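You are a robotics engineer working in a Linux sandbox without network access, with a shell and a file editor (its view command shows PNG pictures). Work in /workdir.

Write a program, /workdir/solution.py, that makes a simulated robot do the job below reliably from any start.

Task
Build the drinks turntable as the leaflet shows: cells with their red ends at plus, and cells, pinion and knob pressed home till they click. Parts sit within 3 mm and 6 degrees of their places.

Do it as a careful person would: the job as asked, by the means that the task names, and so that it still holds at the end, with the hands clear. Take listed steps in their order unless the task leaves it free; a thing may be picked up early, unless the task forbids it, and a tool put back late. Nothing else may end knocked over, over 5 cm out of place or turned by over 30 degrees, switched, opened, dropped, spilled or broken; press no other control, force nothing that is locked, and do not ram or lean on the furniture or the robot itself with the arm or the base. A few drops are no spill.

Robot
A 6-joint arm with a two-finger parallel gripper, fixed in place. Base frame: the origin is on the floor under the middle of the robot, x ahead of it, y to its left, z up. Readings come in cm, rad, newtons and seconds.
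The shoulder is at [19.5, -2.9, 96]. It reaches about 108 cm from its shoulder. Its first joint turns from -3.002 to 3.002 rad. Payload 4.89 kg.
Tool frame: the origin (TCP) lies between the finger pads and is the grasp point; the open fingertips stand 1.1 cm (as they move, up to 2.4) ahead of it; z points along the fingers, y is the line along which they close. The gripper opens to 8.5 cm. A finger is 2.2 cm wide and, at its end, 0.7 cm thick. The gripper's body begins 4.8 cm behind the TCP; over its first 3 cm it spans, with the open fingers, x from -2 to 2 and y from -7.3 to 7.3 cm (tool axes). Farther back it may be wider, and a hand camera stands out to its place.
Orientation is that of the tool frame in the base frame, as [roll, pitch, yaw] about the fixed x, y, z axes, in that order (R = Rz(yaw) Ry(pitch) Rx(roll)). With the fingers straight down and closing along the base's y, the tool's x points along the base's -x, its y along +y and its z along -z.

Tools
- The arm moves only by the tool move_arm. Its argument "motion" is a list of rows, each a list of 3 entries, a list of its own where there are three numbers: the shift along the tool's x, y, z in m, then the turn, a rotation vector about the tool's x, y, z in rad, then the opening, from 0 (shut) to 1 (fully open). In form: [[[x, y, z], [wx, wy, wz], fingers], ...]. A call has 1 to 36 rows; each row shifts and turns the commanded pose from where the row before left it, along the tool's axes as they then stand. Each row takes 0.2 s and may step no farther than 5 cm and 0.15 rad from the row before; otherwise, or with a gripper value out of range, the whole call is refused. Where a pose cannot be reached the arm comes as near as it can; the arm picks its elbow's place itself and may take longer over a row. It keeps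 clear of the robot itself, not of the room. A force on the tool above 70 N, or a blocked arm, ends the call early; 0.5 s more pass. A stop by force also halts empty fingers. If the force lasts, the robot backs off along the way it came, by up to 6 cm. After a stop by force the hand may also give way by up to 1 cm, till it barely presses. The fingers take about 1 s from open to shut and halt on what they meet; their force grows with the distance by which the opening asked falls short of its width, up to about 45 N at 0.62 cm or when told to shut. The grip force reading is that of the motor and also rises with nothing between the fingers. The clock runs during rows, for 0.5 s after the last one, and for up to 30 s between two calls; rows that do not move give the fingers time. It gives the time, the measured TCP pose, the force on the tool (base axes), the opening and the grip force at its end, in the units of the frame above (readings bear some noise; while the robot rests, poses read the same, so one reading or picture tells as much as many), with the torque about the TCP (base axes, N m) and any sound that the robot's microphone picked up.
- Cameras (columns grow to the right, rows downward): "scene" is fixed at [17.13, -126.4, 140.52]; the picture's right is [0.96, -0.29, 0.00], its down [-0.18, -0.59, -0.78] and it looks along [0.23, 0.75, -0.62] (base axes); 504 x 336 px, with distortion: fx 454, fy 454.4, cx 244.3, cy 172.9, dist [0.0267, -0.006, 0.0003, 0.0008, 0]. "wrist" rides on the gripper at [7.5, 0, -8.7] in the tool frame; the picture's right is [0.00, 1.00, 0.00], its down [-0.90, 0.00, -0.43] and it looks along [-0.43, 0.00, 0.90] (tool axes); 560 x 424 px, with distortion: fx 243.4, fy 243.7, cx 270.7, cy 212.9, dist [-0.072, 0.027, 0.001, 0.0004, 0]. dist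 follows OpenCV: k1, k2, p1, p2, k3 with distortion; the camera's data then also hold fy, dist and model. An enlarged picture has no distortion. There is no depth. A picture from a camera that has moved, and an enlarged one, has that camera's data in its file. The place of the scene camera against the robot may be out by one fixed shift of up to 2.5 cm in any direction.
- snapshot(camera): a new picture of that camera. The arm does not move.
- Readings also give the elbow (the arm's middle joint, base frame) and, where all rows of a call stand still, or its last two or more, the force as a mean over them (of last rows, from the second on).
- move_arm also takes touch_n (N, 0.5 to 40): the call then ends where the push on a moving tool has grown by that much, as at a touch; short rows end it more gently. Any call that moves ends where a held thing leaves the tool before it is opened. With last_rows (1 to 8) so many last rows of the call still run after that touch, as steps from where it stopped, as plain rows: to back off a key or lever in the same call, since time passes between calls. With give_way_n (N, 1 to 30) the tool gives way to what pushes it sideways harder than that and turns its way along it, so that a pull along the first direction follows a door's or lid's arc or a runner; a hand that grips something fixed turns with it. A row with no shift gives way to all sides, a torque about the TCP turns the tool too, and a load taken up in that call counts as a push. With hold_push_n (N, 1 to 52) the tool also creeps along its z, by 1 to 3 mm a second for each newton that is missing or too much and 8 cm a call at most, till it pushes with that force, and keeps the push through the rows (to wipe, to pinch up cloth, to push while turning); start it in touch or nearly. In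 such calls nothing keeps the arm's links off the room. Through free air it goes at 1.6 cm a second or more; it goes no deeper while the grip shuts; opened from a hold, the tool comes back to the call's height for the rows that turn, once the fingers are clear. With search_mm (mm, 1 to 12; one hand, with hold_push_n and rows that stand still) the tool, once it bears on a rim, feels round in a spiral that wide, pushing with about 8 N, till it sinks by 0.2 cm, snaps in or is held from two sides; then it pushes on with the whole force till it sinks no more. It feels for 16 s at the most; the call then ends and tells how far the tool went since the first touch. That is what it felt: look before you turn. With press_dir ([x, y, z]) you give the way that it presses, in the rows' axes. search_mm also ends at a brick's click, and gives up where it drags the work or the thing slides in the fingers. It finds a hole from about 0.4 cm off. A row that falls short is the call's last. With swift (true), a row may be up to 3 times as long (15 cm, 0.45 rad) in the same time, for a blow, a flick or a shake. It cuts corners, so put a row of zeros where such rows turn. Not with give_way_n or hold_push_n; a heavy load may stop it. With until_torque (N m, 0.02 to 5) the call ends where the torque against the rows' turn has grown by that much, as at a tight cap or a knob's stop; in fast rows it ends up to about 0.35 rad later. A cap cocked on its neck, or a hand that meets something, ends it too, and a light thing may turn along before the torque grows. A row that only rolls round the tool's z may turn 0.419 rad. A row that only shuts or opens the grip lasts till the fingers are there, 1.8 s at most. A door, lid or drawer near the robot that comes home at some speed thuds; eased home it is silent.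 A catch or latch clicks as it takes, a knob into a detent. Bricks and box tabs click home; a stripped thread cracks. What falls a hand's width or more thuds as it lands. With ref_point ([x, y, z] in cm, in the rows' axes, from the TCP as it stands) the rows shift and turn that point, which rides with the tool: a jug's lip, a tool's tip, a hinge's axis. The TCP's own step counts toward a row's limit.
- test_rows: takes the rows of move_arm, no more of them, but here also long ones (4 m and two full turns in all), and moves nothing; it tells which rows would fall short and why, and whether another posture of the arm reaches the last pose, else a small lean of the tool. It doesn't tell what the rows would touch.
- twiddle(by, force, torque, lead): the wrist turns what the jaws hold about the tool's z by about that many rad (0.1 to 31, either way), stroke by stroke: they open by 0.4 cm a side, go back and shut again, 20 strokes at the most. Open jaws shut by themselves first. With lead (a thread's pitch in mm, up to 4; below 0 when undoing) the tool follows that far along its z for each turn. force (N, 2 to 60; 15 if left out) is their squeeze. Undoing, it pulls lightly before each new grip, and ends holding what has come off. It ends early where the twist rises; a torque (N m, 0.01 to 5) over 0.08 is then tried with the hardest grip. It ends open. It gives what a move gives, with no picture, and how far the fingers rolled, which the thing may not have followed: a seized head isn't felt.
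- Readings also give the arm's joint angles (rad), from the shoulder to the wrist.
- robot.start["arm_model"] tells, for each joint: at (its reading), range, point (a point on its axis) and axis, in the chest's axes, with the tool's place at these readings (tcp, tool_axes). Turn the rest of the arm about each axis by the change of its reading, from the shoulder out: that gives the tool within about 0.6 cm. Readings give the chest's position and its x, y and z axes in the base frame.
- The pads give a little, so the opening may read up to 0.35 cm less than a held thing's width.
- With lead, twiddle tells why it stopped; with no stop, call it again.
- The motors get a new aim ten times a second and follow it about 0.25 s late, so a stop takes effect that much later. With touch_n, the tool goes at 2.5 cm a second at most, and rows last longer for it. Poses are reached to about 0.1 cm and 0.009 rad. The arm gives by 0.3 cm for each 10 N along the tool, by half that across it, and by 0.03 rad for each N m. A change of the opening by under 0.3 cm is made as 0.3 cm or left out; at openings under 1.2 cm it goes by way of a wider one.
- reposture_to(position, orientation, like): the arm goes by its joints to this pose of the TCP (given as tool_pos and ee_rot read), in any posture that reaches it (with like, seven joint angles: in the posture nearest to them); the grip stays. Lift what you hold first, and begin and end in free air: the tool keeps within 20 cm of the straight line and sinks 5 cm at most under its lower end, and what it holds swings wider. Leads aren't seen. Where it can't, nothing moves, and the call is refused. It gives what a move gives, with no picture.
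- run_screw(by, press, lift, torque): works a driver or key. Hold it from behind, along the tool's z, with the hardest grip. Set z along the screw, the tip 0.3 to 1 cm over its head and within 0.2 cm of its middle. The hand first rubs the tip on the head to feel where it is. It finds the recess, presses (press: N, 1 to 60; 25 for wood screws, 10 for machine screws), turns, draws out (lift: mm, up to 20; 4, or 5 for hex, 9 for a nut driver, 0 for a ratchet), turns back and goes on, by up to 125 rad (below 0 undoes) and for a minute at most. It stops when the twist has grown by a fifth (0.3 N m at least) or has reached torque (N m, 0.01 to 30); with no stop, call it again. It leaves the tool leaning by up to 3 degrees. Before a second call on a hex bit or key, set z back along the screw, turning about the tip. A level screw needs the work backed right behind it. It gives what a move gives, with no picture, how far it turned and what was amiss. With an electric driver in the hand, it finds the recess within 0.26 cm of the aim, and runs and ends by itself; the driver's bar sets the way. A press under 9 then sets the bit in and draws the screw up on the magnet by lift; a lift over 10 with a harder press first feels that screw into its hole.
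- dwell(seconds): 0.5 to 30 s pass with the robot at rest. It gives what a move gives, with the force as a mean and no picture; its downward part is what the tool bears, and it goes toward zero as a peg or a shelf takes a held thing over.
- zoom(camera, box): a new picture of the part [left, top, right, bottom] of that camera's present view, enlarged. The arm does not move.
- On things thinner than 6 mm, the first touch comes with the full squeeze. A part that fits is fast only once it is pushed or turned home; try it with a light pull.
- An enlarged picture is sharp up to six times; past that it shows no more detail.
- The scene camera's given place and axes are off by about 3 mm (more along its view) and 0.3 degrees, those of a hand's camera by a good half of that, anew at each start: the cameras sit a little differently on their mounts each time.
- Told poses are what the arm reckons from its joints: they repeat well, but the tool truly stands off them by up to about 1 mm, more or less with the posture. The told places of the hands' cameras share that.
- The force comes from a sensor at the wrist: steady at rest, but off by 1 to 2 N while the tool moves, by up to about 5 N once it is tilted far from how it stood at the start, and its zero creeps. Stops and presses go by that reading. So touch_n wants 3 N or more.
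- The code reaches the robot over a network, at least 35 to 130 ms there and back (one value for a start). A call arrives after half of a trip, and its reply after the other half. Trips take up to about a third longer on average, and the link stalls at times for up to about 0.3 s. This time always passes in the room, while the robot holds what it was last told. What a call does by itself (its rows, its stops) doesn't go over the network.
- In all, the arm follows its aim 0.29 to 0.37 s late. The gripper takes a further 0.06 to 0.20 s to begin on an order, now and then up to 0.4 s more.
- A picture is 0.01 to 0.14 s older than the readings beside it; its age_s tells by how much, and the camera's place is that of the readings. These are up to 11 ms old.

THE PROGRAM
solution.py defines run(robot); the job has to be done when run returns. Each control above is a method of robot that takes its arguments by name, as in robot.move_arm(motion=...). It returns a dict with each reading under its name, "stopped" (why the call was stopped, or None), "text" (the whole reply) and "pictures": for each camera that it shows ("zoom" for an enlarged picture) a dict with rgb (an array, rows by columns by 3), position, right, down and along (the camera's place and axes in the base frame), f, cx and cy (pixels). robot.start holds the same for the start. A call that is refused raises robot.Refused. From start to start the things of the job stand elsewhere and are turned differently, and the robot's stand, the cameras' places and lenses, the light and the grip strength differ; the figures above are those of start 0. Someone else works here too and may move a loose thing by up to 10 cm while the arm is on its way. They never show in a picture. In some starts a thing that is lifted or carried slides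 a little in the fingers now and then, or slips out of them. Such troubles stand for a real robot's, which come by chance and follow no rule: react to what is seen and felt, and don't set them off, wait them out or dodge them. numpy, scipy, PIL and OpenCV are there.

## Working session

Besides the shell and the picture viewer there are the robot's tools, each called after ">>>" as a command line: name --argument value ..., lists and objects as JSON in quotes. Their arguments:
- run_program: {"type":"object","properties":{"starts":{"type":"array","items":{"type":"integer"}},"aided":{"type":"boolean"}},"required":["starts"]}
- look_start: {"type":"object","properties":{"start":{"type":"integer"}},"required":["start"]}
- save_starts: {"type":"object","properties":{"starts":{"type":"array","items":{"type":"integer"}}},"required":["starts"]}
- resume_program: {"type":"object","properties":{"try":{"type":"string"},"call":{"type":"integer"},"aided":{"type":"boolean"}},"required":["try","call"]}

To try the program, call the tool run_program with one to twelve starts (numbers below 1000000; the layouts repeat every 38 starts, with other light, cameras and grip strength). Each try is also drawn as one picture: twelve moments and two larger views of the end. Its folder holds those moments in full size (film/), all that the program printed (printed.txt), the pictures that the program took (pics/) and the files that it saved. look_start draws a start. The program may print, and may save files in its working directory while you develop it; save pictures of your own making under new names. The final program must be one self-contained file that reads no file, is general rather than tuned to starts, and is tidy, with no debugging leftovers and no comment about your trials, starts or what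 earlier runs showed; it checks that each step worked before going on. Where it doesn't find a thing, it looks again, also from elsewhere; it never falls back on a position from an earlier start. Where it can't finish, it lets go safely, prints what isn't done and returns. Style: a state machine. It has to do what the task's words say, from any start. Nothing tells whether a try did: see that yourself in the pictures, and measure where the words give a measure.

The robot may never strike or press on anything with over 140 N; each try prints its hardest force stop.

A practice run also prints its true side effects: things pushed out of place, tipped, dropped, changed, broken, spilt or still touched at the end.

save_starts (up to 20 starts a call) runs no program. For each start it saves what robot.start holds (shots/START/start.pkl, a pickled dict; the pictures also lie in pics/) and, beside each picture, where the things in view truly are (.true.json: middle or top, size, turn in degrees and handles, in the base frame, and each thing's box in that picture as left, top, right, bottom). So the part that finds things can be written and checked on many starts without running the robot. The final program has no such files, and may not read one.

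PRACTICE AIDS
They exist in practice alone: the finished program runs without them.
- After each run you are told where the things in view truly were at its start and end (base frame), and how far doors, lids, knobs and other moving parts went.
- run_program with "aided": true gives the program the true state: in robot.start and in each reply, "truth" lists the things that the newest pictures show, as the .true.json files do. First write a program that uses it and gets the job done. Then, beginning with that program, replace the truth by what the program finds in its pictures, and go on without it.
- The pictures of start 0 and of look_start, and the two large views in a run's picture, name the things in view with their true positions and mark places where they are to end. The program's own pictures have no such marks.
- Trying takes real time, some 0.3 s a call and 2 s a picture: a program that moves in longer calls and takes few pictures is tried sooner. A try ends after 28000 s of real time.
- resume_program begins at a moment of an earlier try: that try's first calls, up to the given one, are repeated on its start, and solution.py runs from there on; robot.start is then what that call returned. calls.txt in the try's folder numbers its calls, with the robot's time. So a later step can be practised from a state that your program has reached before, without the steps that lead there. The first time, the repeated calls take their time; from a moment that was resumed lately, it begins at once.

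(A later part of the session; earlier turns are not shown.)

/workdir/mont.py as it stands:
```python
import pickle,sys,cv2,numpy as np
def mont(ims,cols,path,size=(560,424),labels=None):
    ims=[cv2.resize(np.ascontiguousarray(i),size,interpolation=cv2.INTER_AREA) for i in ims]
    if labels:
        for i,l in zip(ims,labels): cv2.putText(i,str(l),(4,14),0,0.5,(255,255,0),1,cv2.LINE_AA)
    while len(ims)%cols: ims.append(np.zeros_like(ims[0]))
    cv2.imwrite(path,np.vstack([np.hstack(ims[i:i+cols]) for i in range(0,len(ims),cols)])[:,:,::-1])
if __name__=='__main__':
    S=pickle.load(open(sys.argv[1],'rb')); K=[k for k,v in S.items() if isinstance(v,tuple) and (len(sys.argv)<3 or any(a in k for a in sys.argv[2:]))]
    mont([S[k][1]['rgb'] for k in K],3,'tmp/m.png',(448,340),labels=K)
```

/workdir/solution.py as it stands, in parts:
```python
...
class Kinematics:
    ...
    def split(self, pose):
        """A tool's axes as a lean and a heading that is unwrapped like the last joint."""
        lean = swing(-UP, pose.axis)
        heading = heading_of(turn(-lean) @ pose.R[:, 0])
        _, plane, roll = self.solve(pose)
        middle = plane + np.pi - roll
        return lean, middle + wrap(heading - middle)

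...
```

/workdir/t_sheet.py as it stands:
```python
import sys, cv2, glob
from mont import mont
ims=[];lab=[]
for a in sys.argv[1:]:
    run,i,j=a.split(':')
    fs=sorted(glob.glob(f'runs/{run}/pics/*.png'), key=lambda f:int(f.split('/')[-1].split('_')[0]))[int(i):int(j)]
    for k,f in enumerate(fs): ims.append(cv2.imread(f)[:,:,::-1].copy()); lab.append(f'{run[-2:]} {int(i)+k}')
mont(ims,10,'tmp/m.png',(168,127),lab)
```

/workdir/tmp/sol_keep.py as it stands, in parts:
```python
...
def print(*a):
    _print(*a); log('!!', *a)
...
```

View /workdir/tmp/m.png

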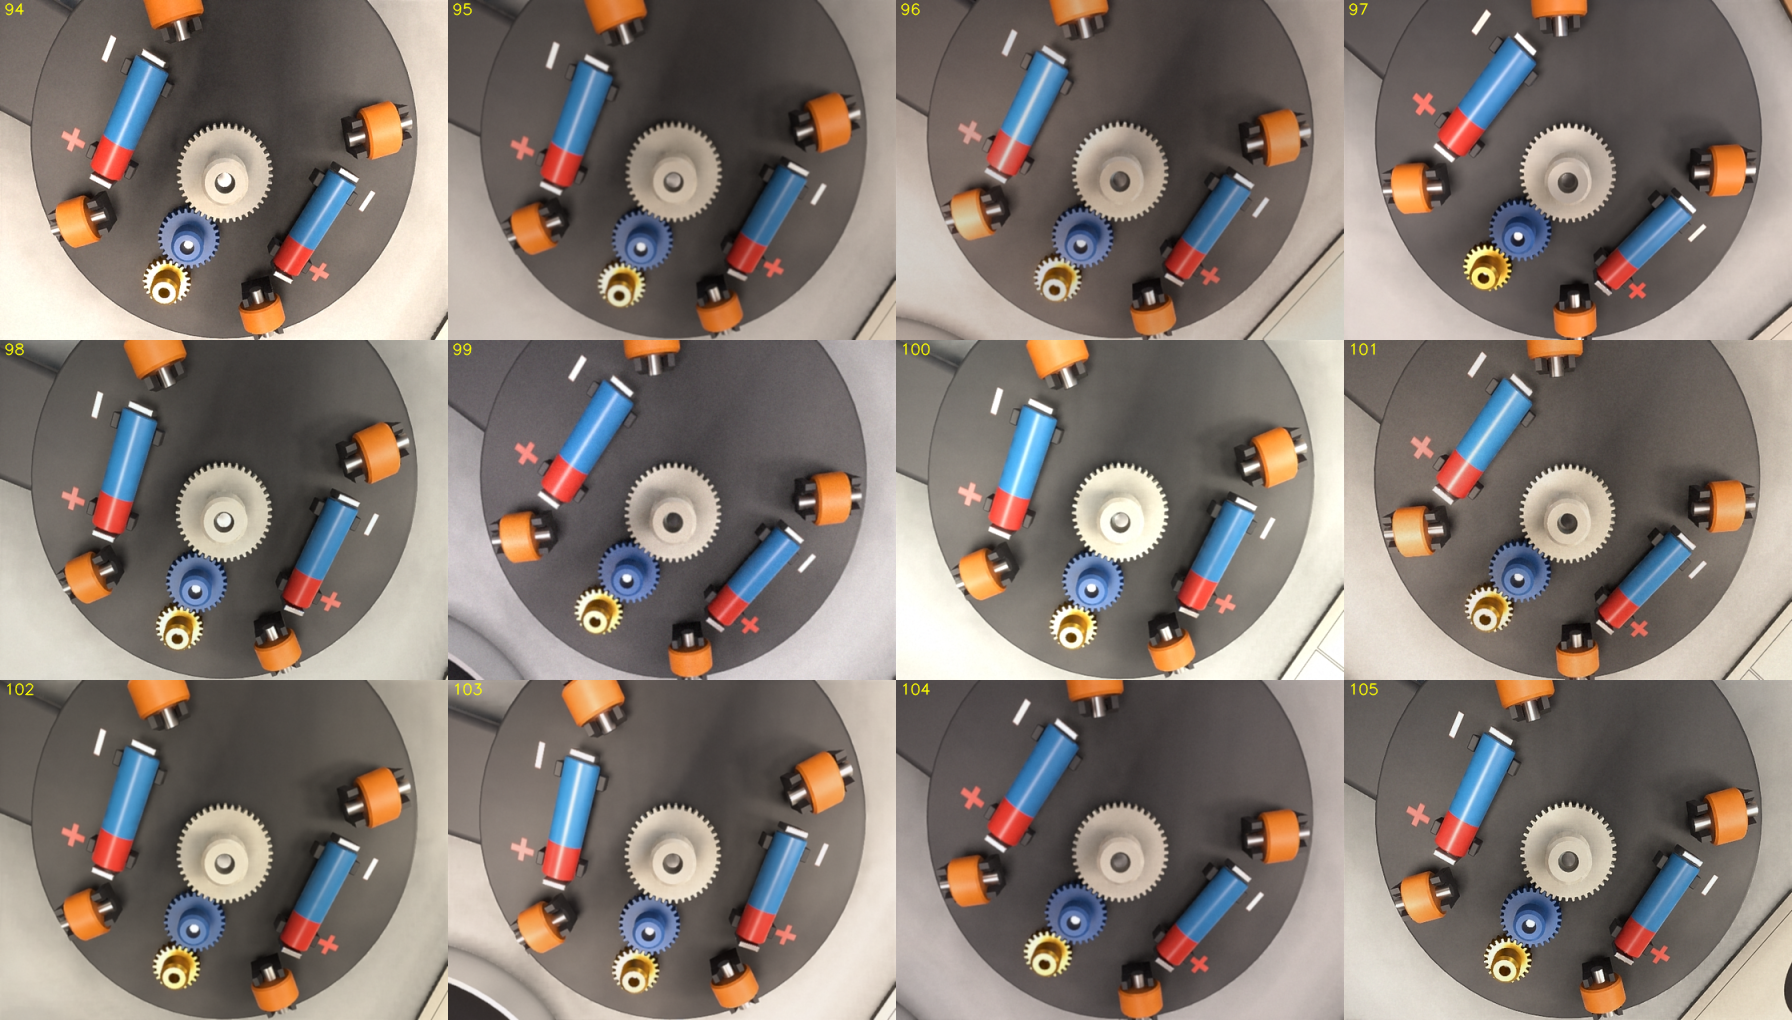

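View /workdir/tmp/m2.png

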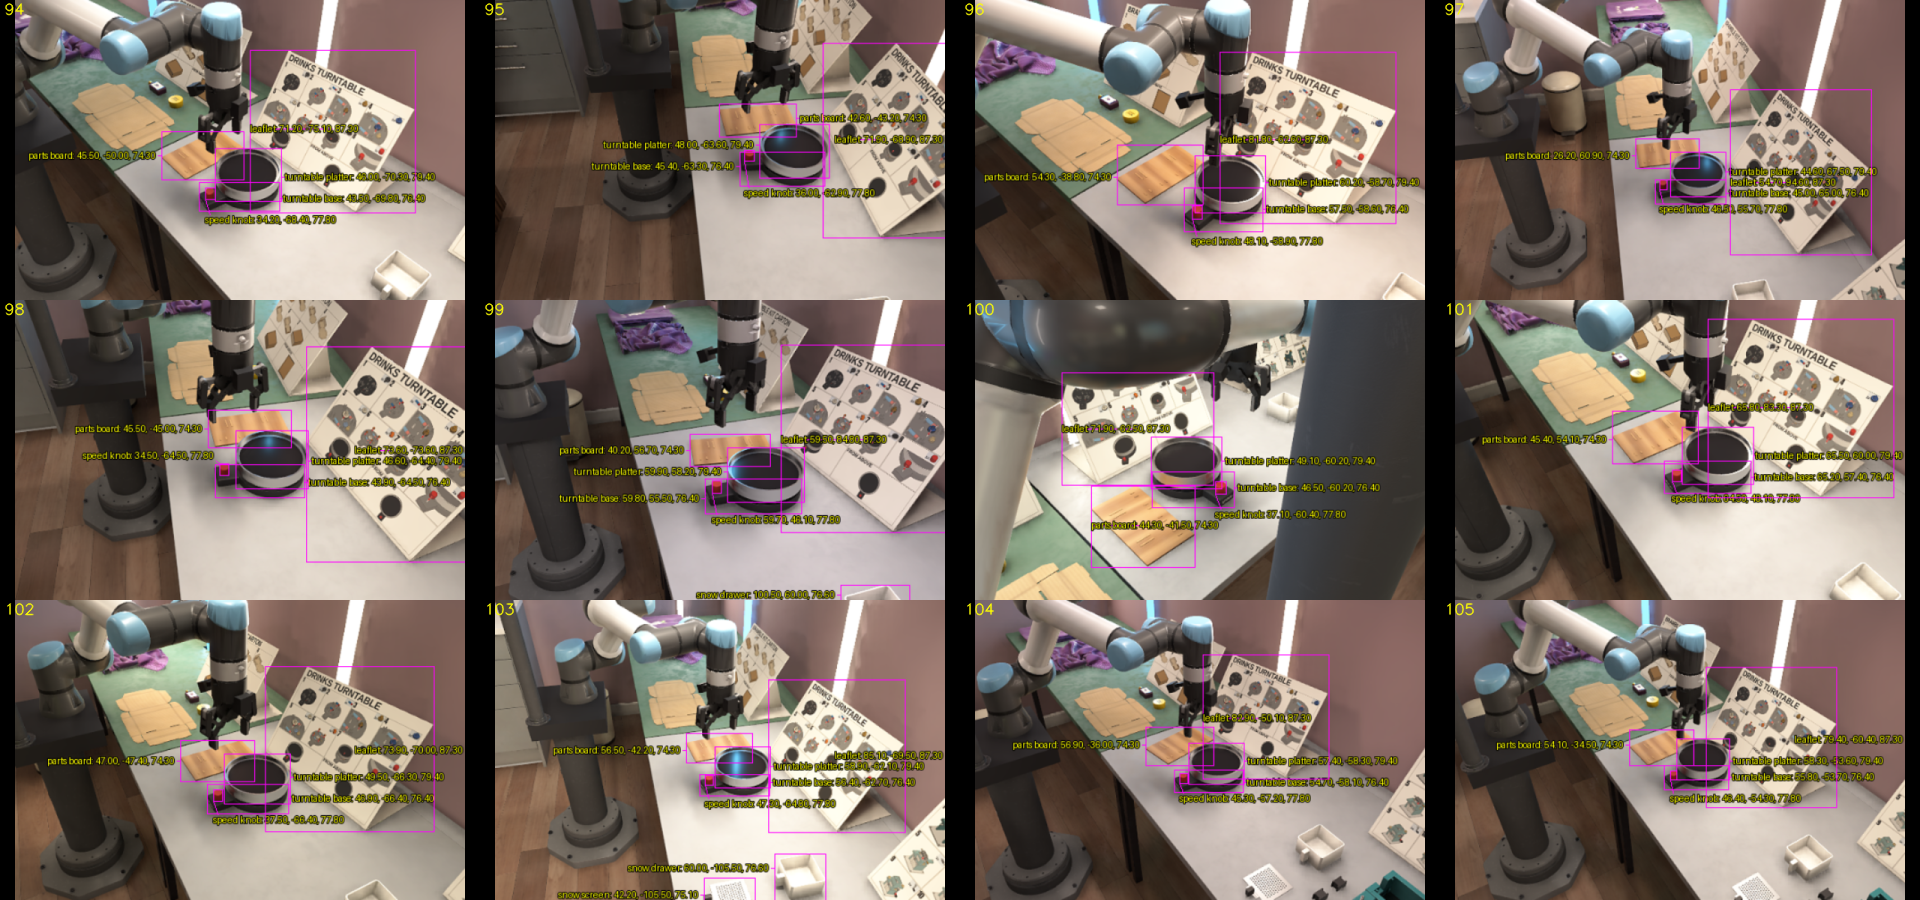

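>>> run_program --starts '[106,107,108,109,110,111,112,113,114,115,116,117]'

```text
start 106: the program ran to its end; ended at 748 s after 543 calls; force stops 0; side effects: none; picture: runs/040_start106/film.png
truly, at the start (base frame, cm): turntable base middle [49.6, -59.3, 76.4], turned -94.0 degrees; large gear middle [32.8, -36.3, 75.2], turned -95.0 degrees; blue gear middle [27.3, -66.8, 75.0], turned -62.0 degrees; orange roller middle [40.6, -44.2, 75.5], turned 179.0 degrees; orange roller middle [46.0, -44.2, 75.5], turned -1.0 degrees; orange roller middle [51.8, -44.3, 75.5], turned 179.0 degrees; orange roller middle [57.4, -44.4, 75.5], turned 179.0 degrees; turntable platter middle [41.8, -84.8, 75.6], turned 128.0 degrees; brass pinion middle [31.6, -49.6, 75.0], turned 155.0 degrees; speed knob middle [32.3, -64.2, 75.0], turned 91.0 degrees; battery cell middle [40.0, -37.8, 75.2], turned -114.0 degrees; battery cell middle [59.7, -33.6, 75.2], turned 94.0 degrees
truly, at the end (base frame, cm): turntable base middle [49.6, -59.3, 76.4], turned -94.0 degrees; turntable platter middle [52.3, -59.4, 79.4], turned 130.0 degrees; speed knob middle [40.2, -58.7, 77.8], turned 151.0 degrees; parts board middle [49.1, -40.3, 74.3], turned -91.0 degrees; leaflet middle [77.2, -73.0, 87.3], turned -81.0 degrees
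truly, parts that move: carton inner wall turns from 90 (shut) to 0 (open) degrees: 0 at the start, 0 to 0 on the way, 0 at the end; carton wall top turns from 90 (shut) to 0 (open) degrees: 0 at the start, 0 to 0 on the way, 0 at the end; carton front wall turns from 90 (shut) to 0 (open) degrees: -0 at the start, -0 to -0 on the way, -0 at the end; carton right front ear turns from 90 (shut) to 0 (open) degrees: 0 at the start, 0 to 0 on the way, 0 at the end; carton left front ear turns from 90 (shut) to 0 (open) degrees: 0 at the start, 0 to 0 on the way, 0 at the end
The turntable is built.

start 107: the program ran to its end; ended at 3296 s after 2059 calls; force stops 0; side effects: none; picture: runs/040_start107/film.png
truly, at the start (base frame, cm): turntable base middle [57.2, -59.0, 76.4], turned -85.0 degrees; large gear middle [36.2, -34.7, 75.2], turned -105.0 degrees; blue gear middle [40.6, -53.7, 75.0], turned -151.0 degrees; orange roller middle [47.1, -44.2, 75.5], turned -176.0 degrees; orange roller middle [52.5, -43.8, 75.5], turned 4.0 degrees; orange roller middle [58.2, -43.3, 75.5], turned -176.0 degrees; orange roller middle [63.8, -42.9, 75.5], turned -176.0 degrees; turntable platter middle [59.1, -86.0, 75.6], turned -177.0 degrees; brass pinion middle [37.7, -65.1, 75.0], turned -59.0 degrees; speed knob middle [35.9, -75.7, 75.0], turned -83.0 degrees; battery cell middle [46.6, -36.5, 75.2], turned 46.0 degrees; battery cell middle [54.7, -32.0, 75.1], turned 94.0 degrees
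truly, at the end (base frame, cm): turntable base middle [50.1, -72.4, 76.4], turned -174.0 degrees; large gear middle [50.4, -75.0, 78.0], turned 167.0 degrees; blue gear middle [46.9, -75.4, 77.8], turned 114.0 degrees; orange roller middle [45.1, -70.8, 78.4], turned 51.0 degrees; orange roller middle [54.5, -69.7, 78.4], turned 141.0 degrees; turntable platter middle [51.6, -85.7, 77.9], turned 163.0 degrees; brass pinion middle [44.4, -75.7, 77.8], turned -147.0 degrees; speed knob middle [35.9, -75.7, 75.0], turned -83.0 degrees; battery cell middle [49.8, -70.3, 78.0], turned -174.0 degrees; leaflet middle [81.9, -5.5, 87.3], turned -90.0 degrees; yellow tin middle [64.5, -11.5, 75.3], turned -90.0 degrees; carton right front ear middle [56.5, -18.6, 74.1], turned to 0.0 degrees (shut 90.0, open 0.0); carton right side middle [56.6, -9.1, 74.1], turned to 0.0 degrees (shut 90.0, open 0.0); purple flask middle [64.5, 2.0, 75.3], turned 0.0 degrees; carton front wall middle [46.5, -18.5, 74.1], turned to -0.0 degrees (shut 90.0, open 0.0); carton wall top middle [46.5, -20.7, 74.1], turned to 0.0 degrees (shut 90.0, open 0.0)
truly, parts that move: carton inner wall turns from 90 (shut) to 0 (open) degrees: 0 at the start, 0 to 0 on the way, 0 at the end; carton wall top turns from 90 (shut) to 0 (open) degrees: 0 at the start, 0 to 0 on the way, 0 at the end; carton front wall turns from 90 (shut) to 0 (open) degrees: -0 at the start, -0 to -0 on the way, -0 at the end; carton right front ear turns from 90 (shut) to 0 (open) degrees: 0 at the start, 0 to 0 on the way, 0 at the end; carton left front ear turns from 90 (shut) to 0 (open) degrees: 0 at the start, 0 to 0 on the way, 0 at the end; carton right side turns from 90 (shut) to 0 (open) degrees: 0 at the start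, 0 to 0 on the way, 0 at the end
platter: it no longer lies where it was seen
platter: it stops 1.9 cm above its seat
platter: it has slipped out of the fingers
platter: it has to be laid down anew
platter: it is not where it was looked for
platter: it is not in its seat
platter: it is not where it was looked for
platter: it has to be laid down anew
platter: the base is nowhere to be seen
platter: the base is nowhere to be seen
platter: the base is nowhere to be seen
platter: the base is nowhere to be seen
platter: the base is nowhere to be seen
platter: the base is nowhere to be seen
platter: the base is nowhere to be seen
platter: the base is nowhere to be seen
platter: the base is nowhere to be seen
platter: the base is nowhere to be seen
platter: the base is nowhere to be seen
platter: the base is nowhere to be seen
platter: the base is nowhere to be seen
platter: the base is nowhere to be seen
platter: the base is nowhere to be seen
platter: the base is nowhere to be seen
platter: the base is nowhere to be seen
Not fitted: platter, knob

start 108: the program ran to its end; ended at 756 s after 537 calls; force stops 0; side effects: none; picture: runs/040_start108/film.png
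truly, at the start (base frame, cm): turntable base middle [41.8, -54.5, 76.4], turned -90.0 degrees; large gear middle [31.2, -38.7, 75.2], turned 37.0 degrees; blue gear middle [28.3, -69.3, 75.0], turned -85.0 degrees; orange roller middle [41.5, -40.2, 75.5], turned 179.0 degrees; orange roller middle [47.0, -40.3, 75.5], turned -1.0 degrees; orange roller middle [52.7, -40.4, 75.5], turned 179.0 degrees; orange roller middle [58.3, -40.5, 75.5], turned 179.0 degrees; turntable platter middle [45.9, -77.8, 75.6], turned 76.0 degrees; brass pinion middle [26.3, -45.9, 75.0], turned 91.0 degrees; speed knob middle [23.8, -62.2, 75.0], turned -123.0 degrees; battery cell middle [40.5, -30.4, 75.2], turned 100.0 degrees; battery cell middle [57.6, -25.9, 74.7], turned 178.0 degrees
truly, at the end (base frame, cm): turntable base middle [41.8, -54.5, 76.4], turned -90.0 degrees; turntable platter middle [44.5, -54.5, 79.4], turned 78.0 degrees; speed knob middle [32.4, -54.5, 77.8], turned -62.0 degrees; parts board middle [50.0, -36.3, 74.3], turned -91.0 degrees; leaflet middle [74.3, -66.2, 87.3], turned -85.0 degrees
truly, parts that move: carton inner wall turns from 90 (shut) to 0 (open) degrees: 0 at the start, 0 to 0 on the way, 0 at the end; carton wall top turns from 90 (shut) to 0 (open) degrees: 0 at the start, 0 to 0 on the way, 0 at the end; carton front wall turns from 90 (shut) to 0 (open) degrees: -0 at the start, -0 to -0 on the way, -0 at the end; carton left front ear turns from 90 (shut) to 0 (open) degrees: 0 at the start, 0 to 0 on the way, 0 at the end; carton right front ear turns from 90 (shut) to 0 (open) degrees: 0 at the start, 0 to 0 on the way, 0 at the end
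The turntable is built.

start 109: the program ran to its end; ended at 768 s after 561 calls; force stops 0; side effects: none; picture: runs/040_start109/film.png
truly, at the start (base frame, cm): turntable base middle [42.3, -68.7, 76.4], turned -88.0 degrees; large gear middle [28.4, -43.7, 75.2], turned 141.0 degrees; blue gear middle [24.5, -55.0, 75.0], turned -25.0 degrees; orange roller middle [37.2, -54.0, 75.5], turned -180.0 degrees; orange roller middle [42.6, -54.0, 75.5], turned 0.0 degrees; orange roller middle [48.4, -54.0, 75.5], turned -180.0 degrees; orange roller middle [54.0, -54.0, 75.5], turned -180.0 degrees; turntable platter middle [38.9, -93.2, 75.6], turned 139.0 degrees; brass pinion middle [30.2, -55.2, 75.0], turned 94.0 degrees; speed knob middle [24.4, -73.4, 75.0], turned 85.0 degrees; battery cell middle [50.6, -45.1, 75.3], turned 138.0 degrees; battery cell middle [57.6, -65.9, 74.7], turned -71.0 degrees; carton front wall middle [36.5, -28.5, 74.1], turned to -0.0 degrees (shut 90.0, open 0.0); carton wall top middle [36.5, -30.7, 74.1], turned to 0.0 degrees (shut 90.0, open 0.0); carton inner wall middle [36.5, -32.9, 74.1], turned to 0.0 degrees (shut 90.0, open 0.0); carton middle [36.5, -19.2, 74.1], turned 0.0 degrees
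truly, at the end (base frame, cm): turntable base middle [42.3, -68.7, 76.4], turned -87.0 degrees; turntable platter middle [44.8, -68.7, 79.4], turned 136.0 degrees; speed knob middle [32.9, -69.1, 77.8], turned 52.0 degrees; parts board middle [45.6, -50.0, 74.3], turned -90.0 degrees; leaflet middle [72.8, -67.5, 87.3], turned -88.0 degrees
truly, parts that move: carton front wall turns from 90 (shut) to 0 (open) degrees: -0 at the start, -0 to -0 on the way, -0 at the end; carton wall top turns from 90 (shut) to 0 (open) degrees: 0 at the start, 0 to 0 on the way, 0 at the end; carton inner wall turns from 90 (shut) to 0 (open) degrees: 0 at the start, 0 to 0 on the way, 0 at the end; carton right front ear turns from 90 (shut) to 0 (open) degrees: 0 at the start, 0 to 0 on the way, 0 at the end; carton left front ear turns from 90 (shut) to 0 (open) degrees: 0 at the start, 0 to 0 on the way, 0 at the end
The turntable is built.

start 110: the program ran to its end; ended at 842 s after 632 calls; force stops 0; side effects: none; picture: runs/040_start110/film.png
truly, at the start (base frame, cm): turntable base middle [58.4, -60.3, 76.4], turned -89.0 degrees; large gear middle [35.1, -55.8, 75.2], turned 138.0 degrees; blue gear middle [36.2, -38.7, 75.0], turned 45.0 degrees; orange roller middle [46.6, -46.8, 75.5], turned -180.0 degrees; orange roller middle [52.0, -46.8, 75.5], turned 0.0 degrees; orange roller middle [57.8, -46.8, 75.5], turned -180.0 degrees; orange roller middle [63.4, -46.7, 75.5], turned -180.0 degrees; turntable platter middle [51.1, -81.3, 75.6], turned 177.0 degrees; brass pinion middle [38.1, -47.4, 75.0], turned 66.0 degrees; speed knob middle [43.0, -65.0, 75.0], turned -37.0 degrees; battery cell middle [49.5, -31.8, 74.7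], turned -135.0 degrees; battery cell middle [65.2, -30.0, 74.7], turned -102.0 degrees
truly, at the end (base frame, cm): turntable base middle [58.4, -60.3, 76.4], turned -89.0 degrees; turntable platter middle [61.1, -60.3, 79.4], turned 154.0 degrees; speed knob middle [49.0, -60.5, 77.8], turned 9.0 degrees; parts board middle [55.0, -42.8, 74.3], turned -90.0 degrees; leaflet middle [81.9, -62.5, 87.3], turned -90.0 degrees
truly, parts that move: carton inner wall turns from 90 (shut) to 0 (open) degrees: 0 at the start, 0 to 0 on the way, 0 at the end; carton wall top turns from 90 (shut) to 0 (open) degrees: 0 at the start, 0 to 0 on the way, 0 at the end; carton front wall turns from 90 (shut) to 0 (open) degrees: -0 at the start, -0 to -0 on the way, -0 at the end; carton right front ear turns from 90 (shut) to 0 (open) degrees: 0 at the start, 0 to 0 on the way, 0 at the end; carton left front ear turns from 90 (shut) to 0 (open) degrees: 0 at the start, 0 to 0 on the way, 0 at the end
large gear: it no longer lies where it was seen
platter: it is not in its seat
platter: it has to be laid down anew
The turntable is built.

start 111: the program ran to its end; ended at 743 s after 557 calls; force stops 0; side effects: none; picture: runs/040_start111/film.png
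truly, at the start (base frame, cm): turntable base middle [52.0, 56.7, 76.4], turned -6.0 degrees; large gear middle [24.9, 40.0, 75.2], turned 179.0 degrees; blue gear middle [35.8, 41.7, 75.0], turned -84.0 degrees; orange roller middle [33.8, 50.1, 75.5], turned -93.0 degrees; orange roller middle [34.1, 55.5, 75.5], turned 87.0 degrees; orange roller middle [34.4, 61.2, 75.5], turned -93.0 degrees; orange roller middle [34.7, 66.8, 75.5], turned -93.0 degrees; turntable platter middle [75.2, 63.4, 75.6], turned 90.0 degrees; brass pinion middle [44.5, 40.7, 75.0], turned -142.0 degrees; speed knob middle [65.3, 46.7, 75.0], turned 166.0 degrees; battery cell middle [30.2, 43.1, 74.7], turned 54.0 degrees; battery cell middle [28.5, 67.8, 75.2], turned 87.0 degrees; parts board middle [30.3, 58.6, 74.3], turned -3.0 degrees; carton left front ear middle [8.6, 41.5, 74.1], turned to 0.0 degrees (shut 90.0, open 0.0); carton inner wall middle [13.0, 51.5, 74.1], turned to 0.0 degrees (shut 90.0, open 0.0); carton wall top middle [10.8, 51.5, 74.1], turned to 0.0 degrees (shut 90.0, open 0.0)
truly, at the end (base frame, cm): turntable base middle [52.0, 56.7, 76.4], turned -6.0 degrees; turntable platter middle [52.4, 59.2, 79.4], turned 84.0 degrees; speed knob middle [51.0, 47.4, 77.8], turned -148.0 degrees; parts board middle [30.3, 58.6, 74.3], turned -3.0 degrees; leaflet middle [51.2, 87.9, 87.3], turned 12.0 degrees
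truly, parts that move: carton left front ear turns from 90 (shut) to 0 (open) degrees: 0 at the start, 0 to 0 on the way, 0 at the end; carton inner wall turns from 90 (shut) to 0 (open) degrees: 0 at the start, 0 to 0 on the way, 0 at the end; carton wall top turns from 90 (shut) to 0 (open) degrees: 0 at the start, 0 to 0 on the way, 0 at the end; carton front wall turns from 90 (shut) to 0 (open) degrees: -0 at the start, -0 to -0 on the way, -0 at the end; carton right front ear turns from 90 (shut) to 0 (open) degrees: 0 at the start, 0 to 0 on the way, 0 at the end
The turntable is built.

start 112: the program ran to its end; ended at 695 s after 546 calls; force stops 0; side effects: none; picture: runs/040_start112/film.png
truly, at the start (base frame, cm): turntable base middle [45.8, -69.5, 76.4], turned -90.0 degrees; large gear middle [27.1, -48.7, 75.2], turned 121.0 degrees; blue gear middle [30.0, -73.3, 75.0], turned 57.0 degrees; orange roller middle [36.2, -52.6, 75.5], turned 173.0 degrees; orange roller middle [41.6, -53.2, 75.5], turned -7.0 degrees; orange roller middle [47.3, -53.9, 75.5], turned 173.0 degrees; orange roller middle [52.8, -54.6, 75.5], turned 173.0 degrees; turntable platter middle [39.2, -92.5, 75.6], turned 171.0 degrees; brass pinion middle [28.4, -61.3, 75.0], turned 83.0 degrees; speed knob middle [25.1, -70.0, 75.0], turned 83.0 degrees; battery cell middle [45.1, -47.5, 75.2], turned 159.0 degrees; battery cell middle [58.4, -48.3, 75.0], turned -162.0 degrees; carton inner wall middle [36.5, -32.9, 74.1], turned to 0.0 degrees (shut 90.0, open 0.0); carton wall top middle [36.5, -30.7, 74.1], turned to 0.0 degrees (shut 90.0, open 0.0); carton left front ear middle [26.5, -28.6, 74.1], turned to 0.0 degrees (shut 90.0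, open 0.0); carton front wall middle [36.5, -28.5, 74.1], turned to -0.0 degrees (shut 90.0, open 0.0)
truly, at the end (base frame, cm): turntable base middle [45.8, -69.5, 76.4], turned -90.0 degrees; turntable platter middle [48.4, -69.4, 79.4], turned 167.0 degrees; speed knob middle [36.4, -69.6, 77.8], turned 128.0 degrees; parts board middle [44.9, -49.6, 74.3], turned -97.0 degrees; leaflet middle [73.4, -79.0, 87.3], turned -80.0 degrees
truly, parts that move: carton inner wall turns from 90 (shut) to 0 (open) degrees: 0 at the start, 0 to 0 on the way, 0 at the end; carton wall top turns from 90 (shut) to 0 (open) degrees: 0 at the start, 0 to 0 on the way, 0 at the end; carton left front ear turns from 90 (shut) to 0 (open) degrees: 0 at the start, 0 to 0 on the way, 0 at the end; carton front wall turns from 90 (shut) to 0 (open) degrees: -0 at the start, -0 to -0 on the way, -0 at the end; carton right front ear turns from 90 (shut) to 0 (open) degrees: 0 at the start, 0 to 0 on the way, 0 at the end
The turntable is built.

start 113: the program ran to its end; ended at 740 s after 539 calls; force stops 0; side effects: none; picture: runs/040_start113/film.png
truly, at the start (base frame, cm): turntable base middle [46.7, -67.3, 76.4], turned 163.0 degrees; large gear middle [27.9, -55.5, 75.2], turned -102.0 degrees; blue gear middle [31.3, -78.2, 75.0], turned 30.0 degrees; orange roller middle [36.1, -47.5, 75.5], turned 178.0 degrees; orange roller middle [41.5, -47.7, 75.5], turned -2.0 degrees; orange roller middle [47.3, -47.9, 75.5], turned 178.0 degrees; orange roller middle [52.9, -48.2, 75.5], turned 178.0 degrees; turntable platter middle [45.1, -92.7, 75.6], turned -98.0 degrees; brass pinion middle [30.6, -68.6, 75.0], turned 47.0 degrees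; speed knob middle [25.7, -69.4, 75.0], turned 136.0 degrees; battery cell middle [39.4, -37.8, 75.2], turned -2.0 degrees; battery cell middle [46.0, -38.3, 75.2], turned 15.0 degrees
truly, at the end (base frame, cm): turntable base middle [46.7, -67.3, 76.4], turned 163.0 degrees; turntable platter middle [46.0, -69.8, 79.4], turned -107.0 degrees; speed knob middle [49.5, -58.3, 77.8], turned 121.0 degrees; leaflet middle [73.2, -61.7, 87.3], turned -82.0 degrees; parts board middle [44.7, -43.8, 74.3], turned -92.0 degrees
truly, parts that move: carton inner wall turns from 90 (shut) to 0 (open) degrees: 0 at the start, 0 to 0 on the way, 0 at the end; carton wall top turns from 90 (shut) to 0 (open) degrees: 0 at the start, 0 to 0 on the way, 0 at the end; carton front wall turns from 90 (shut) to 0 (open) degrees: -0 at the start, -0 to -0 on the way, -0 at the end; carton right front ear turns from 90 (shut) to 0 (open) degrees: 0 at the start, 0 to 0 on the way, 0 at the end; carton left front ear turns from 90 (shut) to 0 (open) degrees: 0 at the start, 0 to 0 on the way, 0 at the end
The turntable is built.

start 114: the program ran to its end; ended at 735 s after 539 calls; force stops 0; side effects: none; picture: runs/040_start114/film.png
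truly, at the start (base frame, cm): turntable base middle [50.9, -58.7, 76.4], turned -87.0 degrees; large gear middle [32.5, -43.5, 75.2], turned -51.0 degrees; blue gear middle [28.0, -56.3, 75.0], turned -25.0 degrees; orange roller middle [42.3, -42.7, 75.5], turned 178.0 degrees; orange roller middle [47.8, -42.9, 75.5], turned -2.0 degrees; orange roller middle [53.5, -43.2, 75.5], turned 178.0 degrees; orange roller middle [59.1, -43.4, 75.5], turned 178.0 degrees; turntable platter middle [47.1, -83.2, 75.6], turned 177.0 degrees; brass pinion middle [34.7, -55.2, 75.0], turned -37.0 degrees; speed knob middle [30.2, -63.3, 75.0], turned 110.0 degrees; battery cell middle [41.1, -37.8, 75.2], turned 175.0 degrees; battery cell middle [50.3, -35.5, 75.2], turned 4.0 degrees; carton middle [41.5, -9.2, 74.1], turned 0.0 degrees; carton right side middle [51.6, -9.1, 74.1], turned to 0.0 degrees (shut 90.0, open 0.0); carton back wall middle [41.5, 0.2, 74.1], turned to -0.0 degrees (shut 90.0, open 0.0); carton right back ear middle [51.5, 0.1, 74.1], turned to 0.0 degrees (shut 90.0, open 0.0)
truly, at the end (base frame, cm): turntable base middle [50.9, -58.7, 76.4], turned -87.0 degrees; turntable platter middle [53.5, -58.6, 79.4], turned 176.0 degrees; speed knob middle [41.6, -59.2, 77.8], turned 155.0 degrees; parts board middle [51.0, -39.1, 74.3], turned -92.0 degrees; leaflet middle [77.2, -62.1, 87.3], turned -91.0 degrees
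truly, parts that move: carton right side turns from 90 (shut) to 0 (open) degrees: 0 at the start, 0 to 0 on the way, 0 at the end; carton back wall turns from 90 (shut) to 0 (open) degrees: -0 at the start, -0 to -0 on the way, -0 at the end; carton right back ear turns from 90 (shut) to 0 (open) degrees: 0 at the start, 0 to 0 on the way, 0 at the end; carton inner wall turns from 90 (shut) to 0 (open) degrees: 0 at the start, 0 to 0 on the way, 0 at the end; carton wall top turns from 90 (shut) to 0 (open) degrees: 0 at the start, 0 to 0 on the way, 0 at the end; carton right front ear turns from 90 (shut) to 0 (open) degrees: 0 at the start, 0 to 0 on the way, 0 at the end; carton front wall turns from 90 (shut) to 0 (open) degrees: -0 at the start, -0 to -0 on the way, -0 at the end; carton left front ear turns from 90 (shut) to 0 (open) degrees: 0 at the start, 0 to 0 on the way, 0 at the end
The turntable is built.

start 115: the program ran to its end; ended at 787 s after 601 calls; force stops 0; side effects: none; picture: runs/040_start115/film.png
truly, at the start (base frame, cm): turntable base middle [44.3, -68.3, 76.4], turned -95.0 degrees; large gear middle [24.2, -48.4, 75.2], turned -119.0 degrees; blue gear middle [27.2, -74.3, 75.0], turned 59.0 degrees; orange roller middle [35.5, -52.4, 75.5], turned 177.0 degrees; orange roller middle [40.9, -52.6, 75.5], turned -3.0 degrees; orange roller middle [46.7, -52.9, 75.5], turned 177.0 degrees; orange roller middle [52.3, -53.2, 75.5], turned 177.0 degrees; turntable platter middle [42.3, -93.8, 75.6], turned 83.0 degrees; brass pinion middle [24.1, -58.8, 75.0], turned -55.0 degrees; speed knob middle [26.6, -83.4, 75.0], turned -74.0 degrees; battery cell middle [46.6, -44.4, 75.2], turned -83.0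 degrees; battery cell middle [56.0, -43.3, 75.2], turned -178.0 degrees; parts board middle [44.0, -48.8, 74.3], turned -93.0 degrees; carton inner wall middle [36.5, -32.9, 74.1], turned to 0.0 degrees (shut 90.0, open 0.0); carton wall top middle [36.5, -30.7, 74.1], turned to 0.0 degrees (shut 90.0, open 0.0); carton front wall middle [36.5, -28.5, 74.1], turned to -0.0 degrees (shut 90.0, open 0.0)
truly, at the end (base frame, cm): turntable base middle [44.3, -68.3, 76.4], turned -95.0 degrees; turntable platter middle [46.9, -68.6, 79.4], turned 74.0 degrees; speed knob middle [34.9, -67.4, 77.8], turned -29.0 degrees; parts board middle [44.1, -48.8, 74.3], turned -93.0 degrees; leaflet middle [70.5, -79.4, 87.3], turned -91.0 degrees
truly, parts that move: carton inner wall turns from 90 (shut) to 0 (open) degrees: 0 at the start, 0 to 0 on the way, 0 at the end; carton wall top turns from 90 (shut) to 0 (open) degrees: 0 at the start, 0 to 0 on the way, 0 at the end; carton front wall turns from 90 (shut) to 0 (open) degrees: -0 at the start, -0 to -0 on the way, -0 at the end; carton right front ear turns from 90 (shut) to 0 (open) degrees: 0 at the start, 0 to 0 on the way, 0 at the end; carton left front ear turns from 90 (shut) to 0 (open) degrees: 0 at the start, 0 to 0 on the way, 0 at the end
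pinion: it no longer lies where it was seen
pinion: it is not where it was looked for
pinion: it is not where it was looked for
The turntable is built.

start 116: the program ran to its end; ended at 720 s after 535 calls; force stops 0; side effects: none; picture: runs/040_start116/film.png
truly, at the start (base frame, cm): turntable base middle [49.9, -58.3, 76.4], turned 86.0 degrees; large gear middle [33.4, -40.7, 75.2], turned 94.0 degrees; blue gear middle [26.5, -47.5, 75.0], turned 35.0 degrees; orange roller middle [45.2, -44.1, 75.5], turned -175.0 degrees; orange roller middle [50.6, -43.6, 75.5], turned 5.0 degrees; orange roller middle [56.3, -43.1, 75.5], turned -175.0 degrees; orange roller middle [61.9, -42.6, 75.5], turned -175.0 degrees; turntable platter middle [37.1, -83.0, 75.6], turned 38.0 degrees; brass pinion middle [34.5, -53.4, 75.0], turned -80.0 degrees; speed knob middle [32.9, -59.4, 75.0], turned -61.0 degrees; battery cell middle [43.0, -35.9, 75.2], turned 15.0 degrees; battery cell middle [62.1, -38.5, 75.2], turned -180.0 degrees; carton left front ear middle [31.5, -18.6, 74.1], turned to 0.0 degrees (shut 90.0, open 0.0); carton inner wall middle [41.5, -22.9, 74.1], turned to 0.0 degrees (shut 90.0, open 0.0)
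truly, at the end (base frame, cm): turntable base middle [49.8, -58.3, 76.4], turned 86.0 degrees; turntable platter middle [47.3, -58.2, 79.4], turned 40.0 degrees; speed knob middle [59.2, -59.0, 77.8], turned -47.0 degrees; leaflet middle [77.4, -71.5, 87.3], turned -80.0 degrees; parts board middle [53.2, -39.3, 74.3], turned -85.0 degrees
truly, parts that move: carton left front ear turns from 90 (shut) to 0 (open) degrees: 0 at the start, 0 to 0 on the way, 0 at the end; carton inner wall turns from 90 (shut) to 0 (open) degrees: 0 at the start, 0 to 0 on the way, 0 at the end; carton wall top turns from 90 (shut) to 0 (open) degrees: 0 at the start, 0 to 0 on the way, 0 at the end; carton front wall turns from 90 (shut) to 0 (open) degrees: -0 at the start, -0 to -0 on the way, -0 at the end; carton right front ear turns from 90 (shut) to 0 (open) degrees: 0 at the start, 0 to 0 on the way, 0 at the end
The turntable is built.

start 117: the program ran to its end; ended at 728 s after 562 calls; force stops 0; side effects: none; picture: runs/040_start117/film.png
truly, at the start (base frame, cm): turntable base middle [42.4, -58.4, 76.4], turned -88.0 degrees; large gear middle [21.1, -37.7, 75.2], turned 42.0 degrees; blue gear middle [29.9, -43.0, 75.0], turned 45.0 degrees; orange roller middle [40.9, -44.6, 75.5], turned -176.0 degrees; orange roller middle [46.3, -44.2, 75.5], turned 4.0 degrees; orange roller middle [52.1, -43.8, 75.5], turned -176.0 degrees; orange roller middle [57.6, -43.4, 75.5], turned -176.0 degrees; turntable platter middle [49.7, -84.1, 75.6], turned 96.0 degrees; brass pinion middle [27.0, -54.1, 75.0], turned 137.0 degrees; speed knob middle [21.6, -57.3, 75.0], turned 123.0 degrees; battery cell middle [40.4, -28.8, 74.7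], turned -12.0 degrees; battery cell middle [44.6, -38.6, 75.4], turned -156.0 degrees; parts board middle [48.9, -40.0, 74.3], turned -86.0 degrees; carton inner wall middle [36.5, -22.9, 74.1], turned to 0.0 degrees (shut 90.0, open 0.0); carton left front ear middle [26.5, -18.6, 74.1], turned to 0.0 degrees (shut 90.0, open 0.0); carton wall top middle [36.5, -20.7, 74.1], turned to 0.0 degrees (shut 90.0, open 0.0)
truly, at the end (base frame, cm): turntable base middle [42.4, -58.4, 76.4], turned -88.0 degrees; turntable platter middle [45.1, -58.4, 79.4], turned 99.0 degrees; speed knob middle [33.0, -58.8, 77.8], turned 168.0 degrees; parts board middle [49.0, -40.0, 74.3], turned -86.0 degrees; leaflet middle [73.0, -62.8, 87.3], turned -89.0 degrees
truly, parts that move: carton inner wall turns from 90 (shut) to 0 (open) degrees: 0 at the start, 0 to 0 on the way, 0 at the end; carton left front ear turns from 90 (shut) to 0 (open) degrees: 0 at the start, 0 to 0 on the way, 0 at the end; carton wall top turns from 90 (shut) to 0 (open) degrees: 0 at the start, 0 to 0 on the way, 0 at the end; carton front wall turns from 90 (shut) to 0 (open) degrees: -0 at the start, -0 to -0 on the way, -0 at the end; carton right front ear turns from 90 (shut) to 0 (open) degrees: 0 at the start, 0 to 0 on the way, 0 at the end
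large gear: it no longer lies where it was seen
The turntable is built.
```

View /workdir/runs/040_start107/film.png

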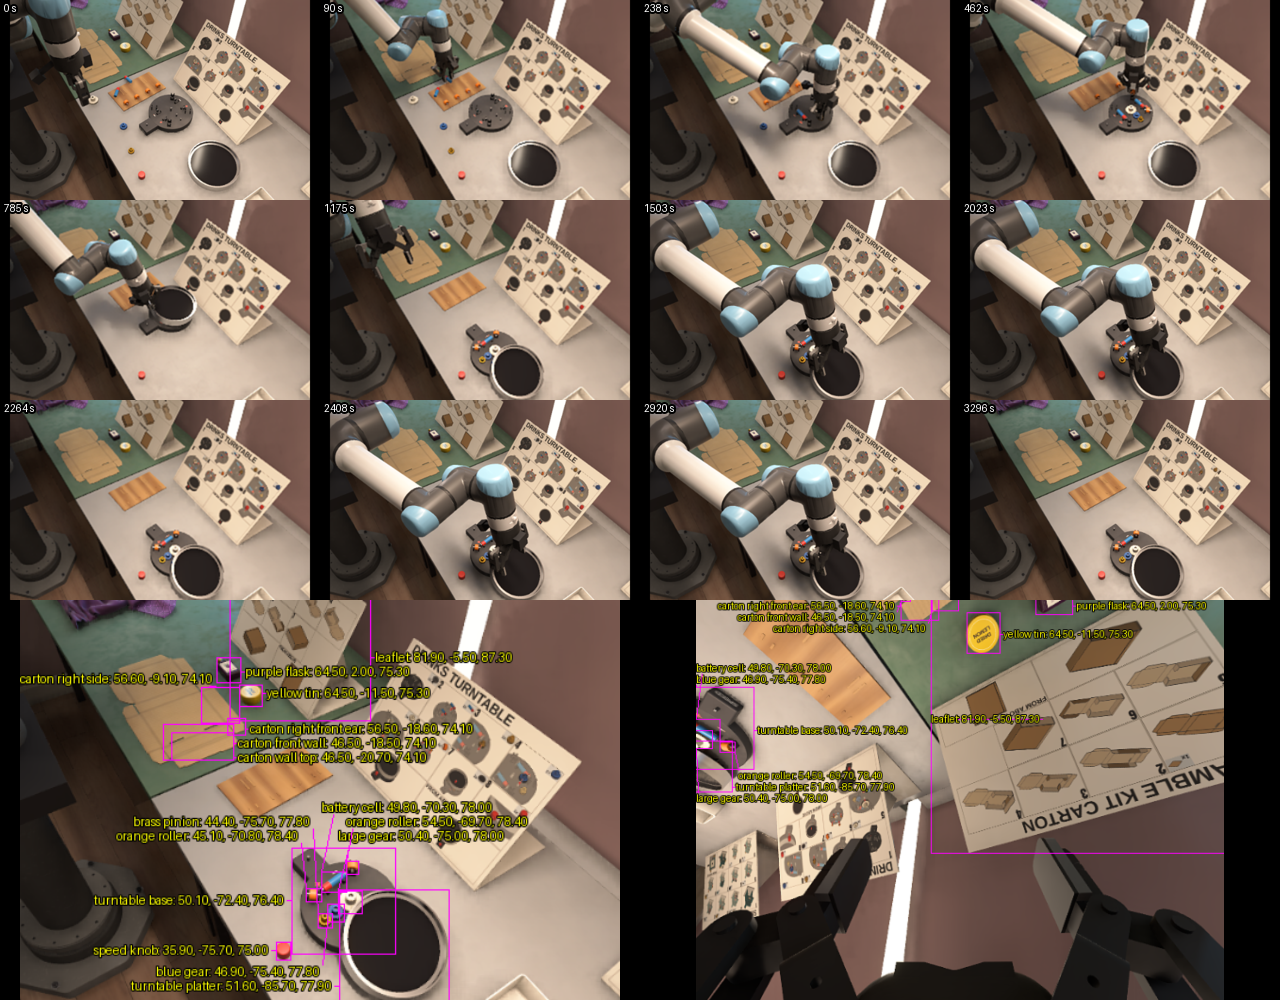

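```bash
cd /workdir; cp solution.py solution_040.py; cp -r src src_v7; python3 - <<'P'
import glob, json
for s in (107,110):
    fs=sorted(glob.glob(f'runs/040_start{s}/pics/*.json'), key=lambda f:int(f.split('/')[-1].split('_')[0]))
    calls=[l.split() for l in open(f'runs/040_start{s}/calls.txt')]
    shots=[c for c in calls if c[3] in ('snapshot','zoom')]
    print(s,len(fs),len(shots))
    print(' '.join(f'{i+2}:{c[0]}@{float(c[1]):.0f}{c[3][0]}' for i,c in enumerate(shots) if 600<float(c[1])<830))
P
```

```text
107 893 891
109:436@612z 110:437@613z 111:439@615z 112:440@615z 113:442@619s 114:444@621s 115:446@623s 116:448@630s 117:449@630z 118:451@634z 119:452@634z 120:453@634z 121:454@634z 122:455@634z 123:456@634z 124:457@634z 125:458@635z 126:459@635z 127:460@635z 128:462@637z 129:463@638z 130:464@638z 131:465@638z 132:466@638z 133:467@638z 134:468@638z 135:469@638z 136:470@639z 137:471@639z 138:473@648s 139:475@653s 140:476@653z 141:478@657s 142:480@659s 143:482@661s 144:484@667s 145:485@668z 146:487@671z 147:488@671z 148:489@671z 149:490@672z 150:491@672z 151:492@672z 152:493@672z 153:494@672z 154:495@672z 155:496@672z 156:498@675z 157:499@675z 158:500@675z 159:501@675z 160:502@675z 161:503@676z 162:504@676z 163:505@676z 164:506@676z 165:507@676z 166:509@686s 167:519@700s 168:521@707s 169:598@807s 170:599@807z 171:601@811s 172:603@813s 173:605@815s 174:607@821s 175:608@822z 176:610@825z
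110 187 185
119:442@601s 120:444@603s 121:446@608s 122:447@609z 123:449@612z 124:450@612z 125:451@612z 126:452@612z 127:453@612z 128:454@612z 129:455@613z 130:456@613z 131:457@613z 132:458@613z 133:460@615z 134:461@615z 135:462@615z 136:463@615z 137:464@615z 138:465@616z 139:466@616z 140:467@616z 141:468@616z 142:469@616z 143:471@624s 144:480@637s 145:482@644s 146:506@674z 147:508@676z 148:510@678s 149:511@679z 150:513@681z 151:515@689s 152:529@716z 153:531@720s 154:532@720z 155:534@724z 156:535@724z 157:536@724z 158:537@724z 159:538@725z 160:539@725z 161:540@725z 162:541@725z 163:542@725z 164:543@725z 165:545@727z 166:546@727z 167:547@728z 168:548@728z 169:549@728z 170:550@728z 171:551@728z 172:552@728z 173:553@728z 174:554@728z 175:556@737s 176:565@750s 177:567@756s 178:590@785z 179:592@788z 180:594@791s 181:595@791z 182:597@796z 183:606@811z 184:607@811z
```

```bash
cd /workdir; sed -i 's/mont(ims,10,.tmp\/m.png.,(168,127),lab)/import os; n=int(os.environ.get("N",10)); mont(ims,n,"tmp\/m.png",(1680\/\/n,1272\/\/n),lab)/' t_sheet.py; N=5 python3 t_sheet.py 040_start107:164:171 040_start110:143:153 040_start110:175:178; sed -n '508,600p' runs/040_start107/calls.txt | awk '{printf "%s@%s ", $1,$2}'
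```

```text
508@685.9 509@686.0 510@687.3 511@688.4 512@689.6 513@690.7 514@692.0 515@695.2 516@696.3 517@697.9 518@700.0 519@700.2 520@706.8 521@706.9 522@713.7 523@715.1 524@716.2 525@717.4 526@718.5 527@719.7 528@720.8 529@721.9 530@723.1 531@724.2 532@725.4 533@726.5 534@727.6 535@728.8 536@729.9 537@731.1 538@732.2 539@733.3 540@734.5 541@735.6 542@736.8 543@737.9 544@739.1 545@740.2 546@741.3 547@742.5 548@743.6 549@744.8 550@745.9 551@747.0 552@748.2 553@749.3 554@750.5 555@751.6 556@752.8 557@753.9 558@755.0 559@756.2 560@757.4 561@758.5 562@759.6 563@760.8 564@761.9 565@763.0 566@764.2 567@765.3 568@766.5 569@767.6 570@768.8 571@769.9 572@771.0 573@772.2 574@773.3 575@774.4 576@775.6 577@776.7 578@777.9 579@779.0 580@780.1 581@781.3 582@782.4 583@783.6 584@784.7 585@785.8 586@787.0 587@788.1 588@789.2 589@790.4 590@791.5 591@792.7 592@794.2 593@797.4 594@798.6 595@799.9 596@801.6 597@806.5 598@806.6 599@806.8 600@810.5 
```

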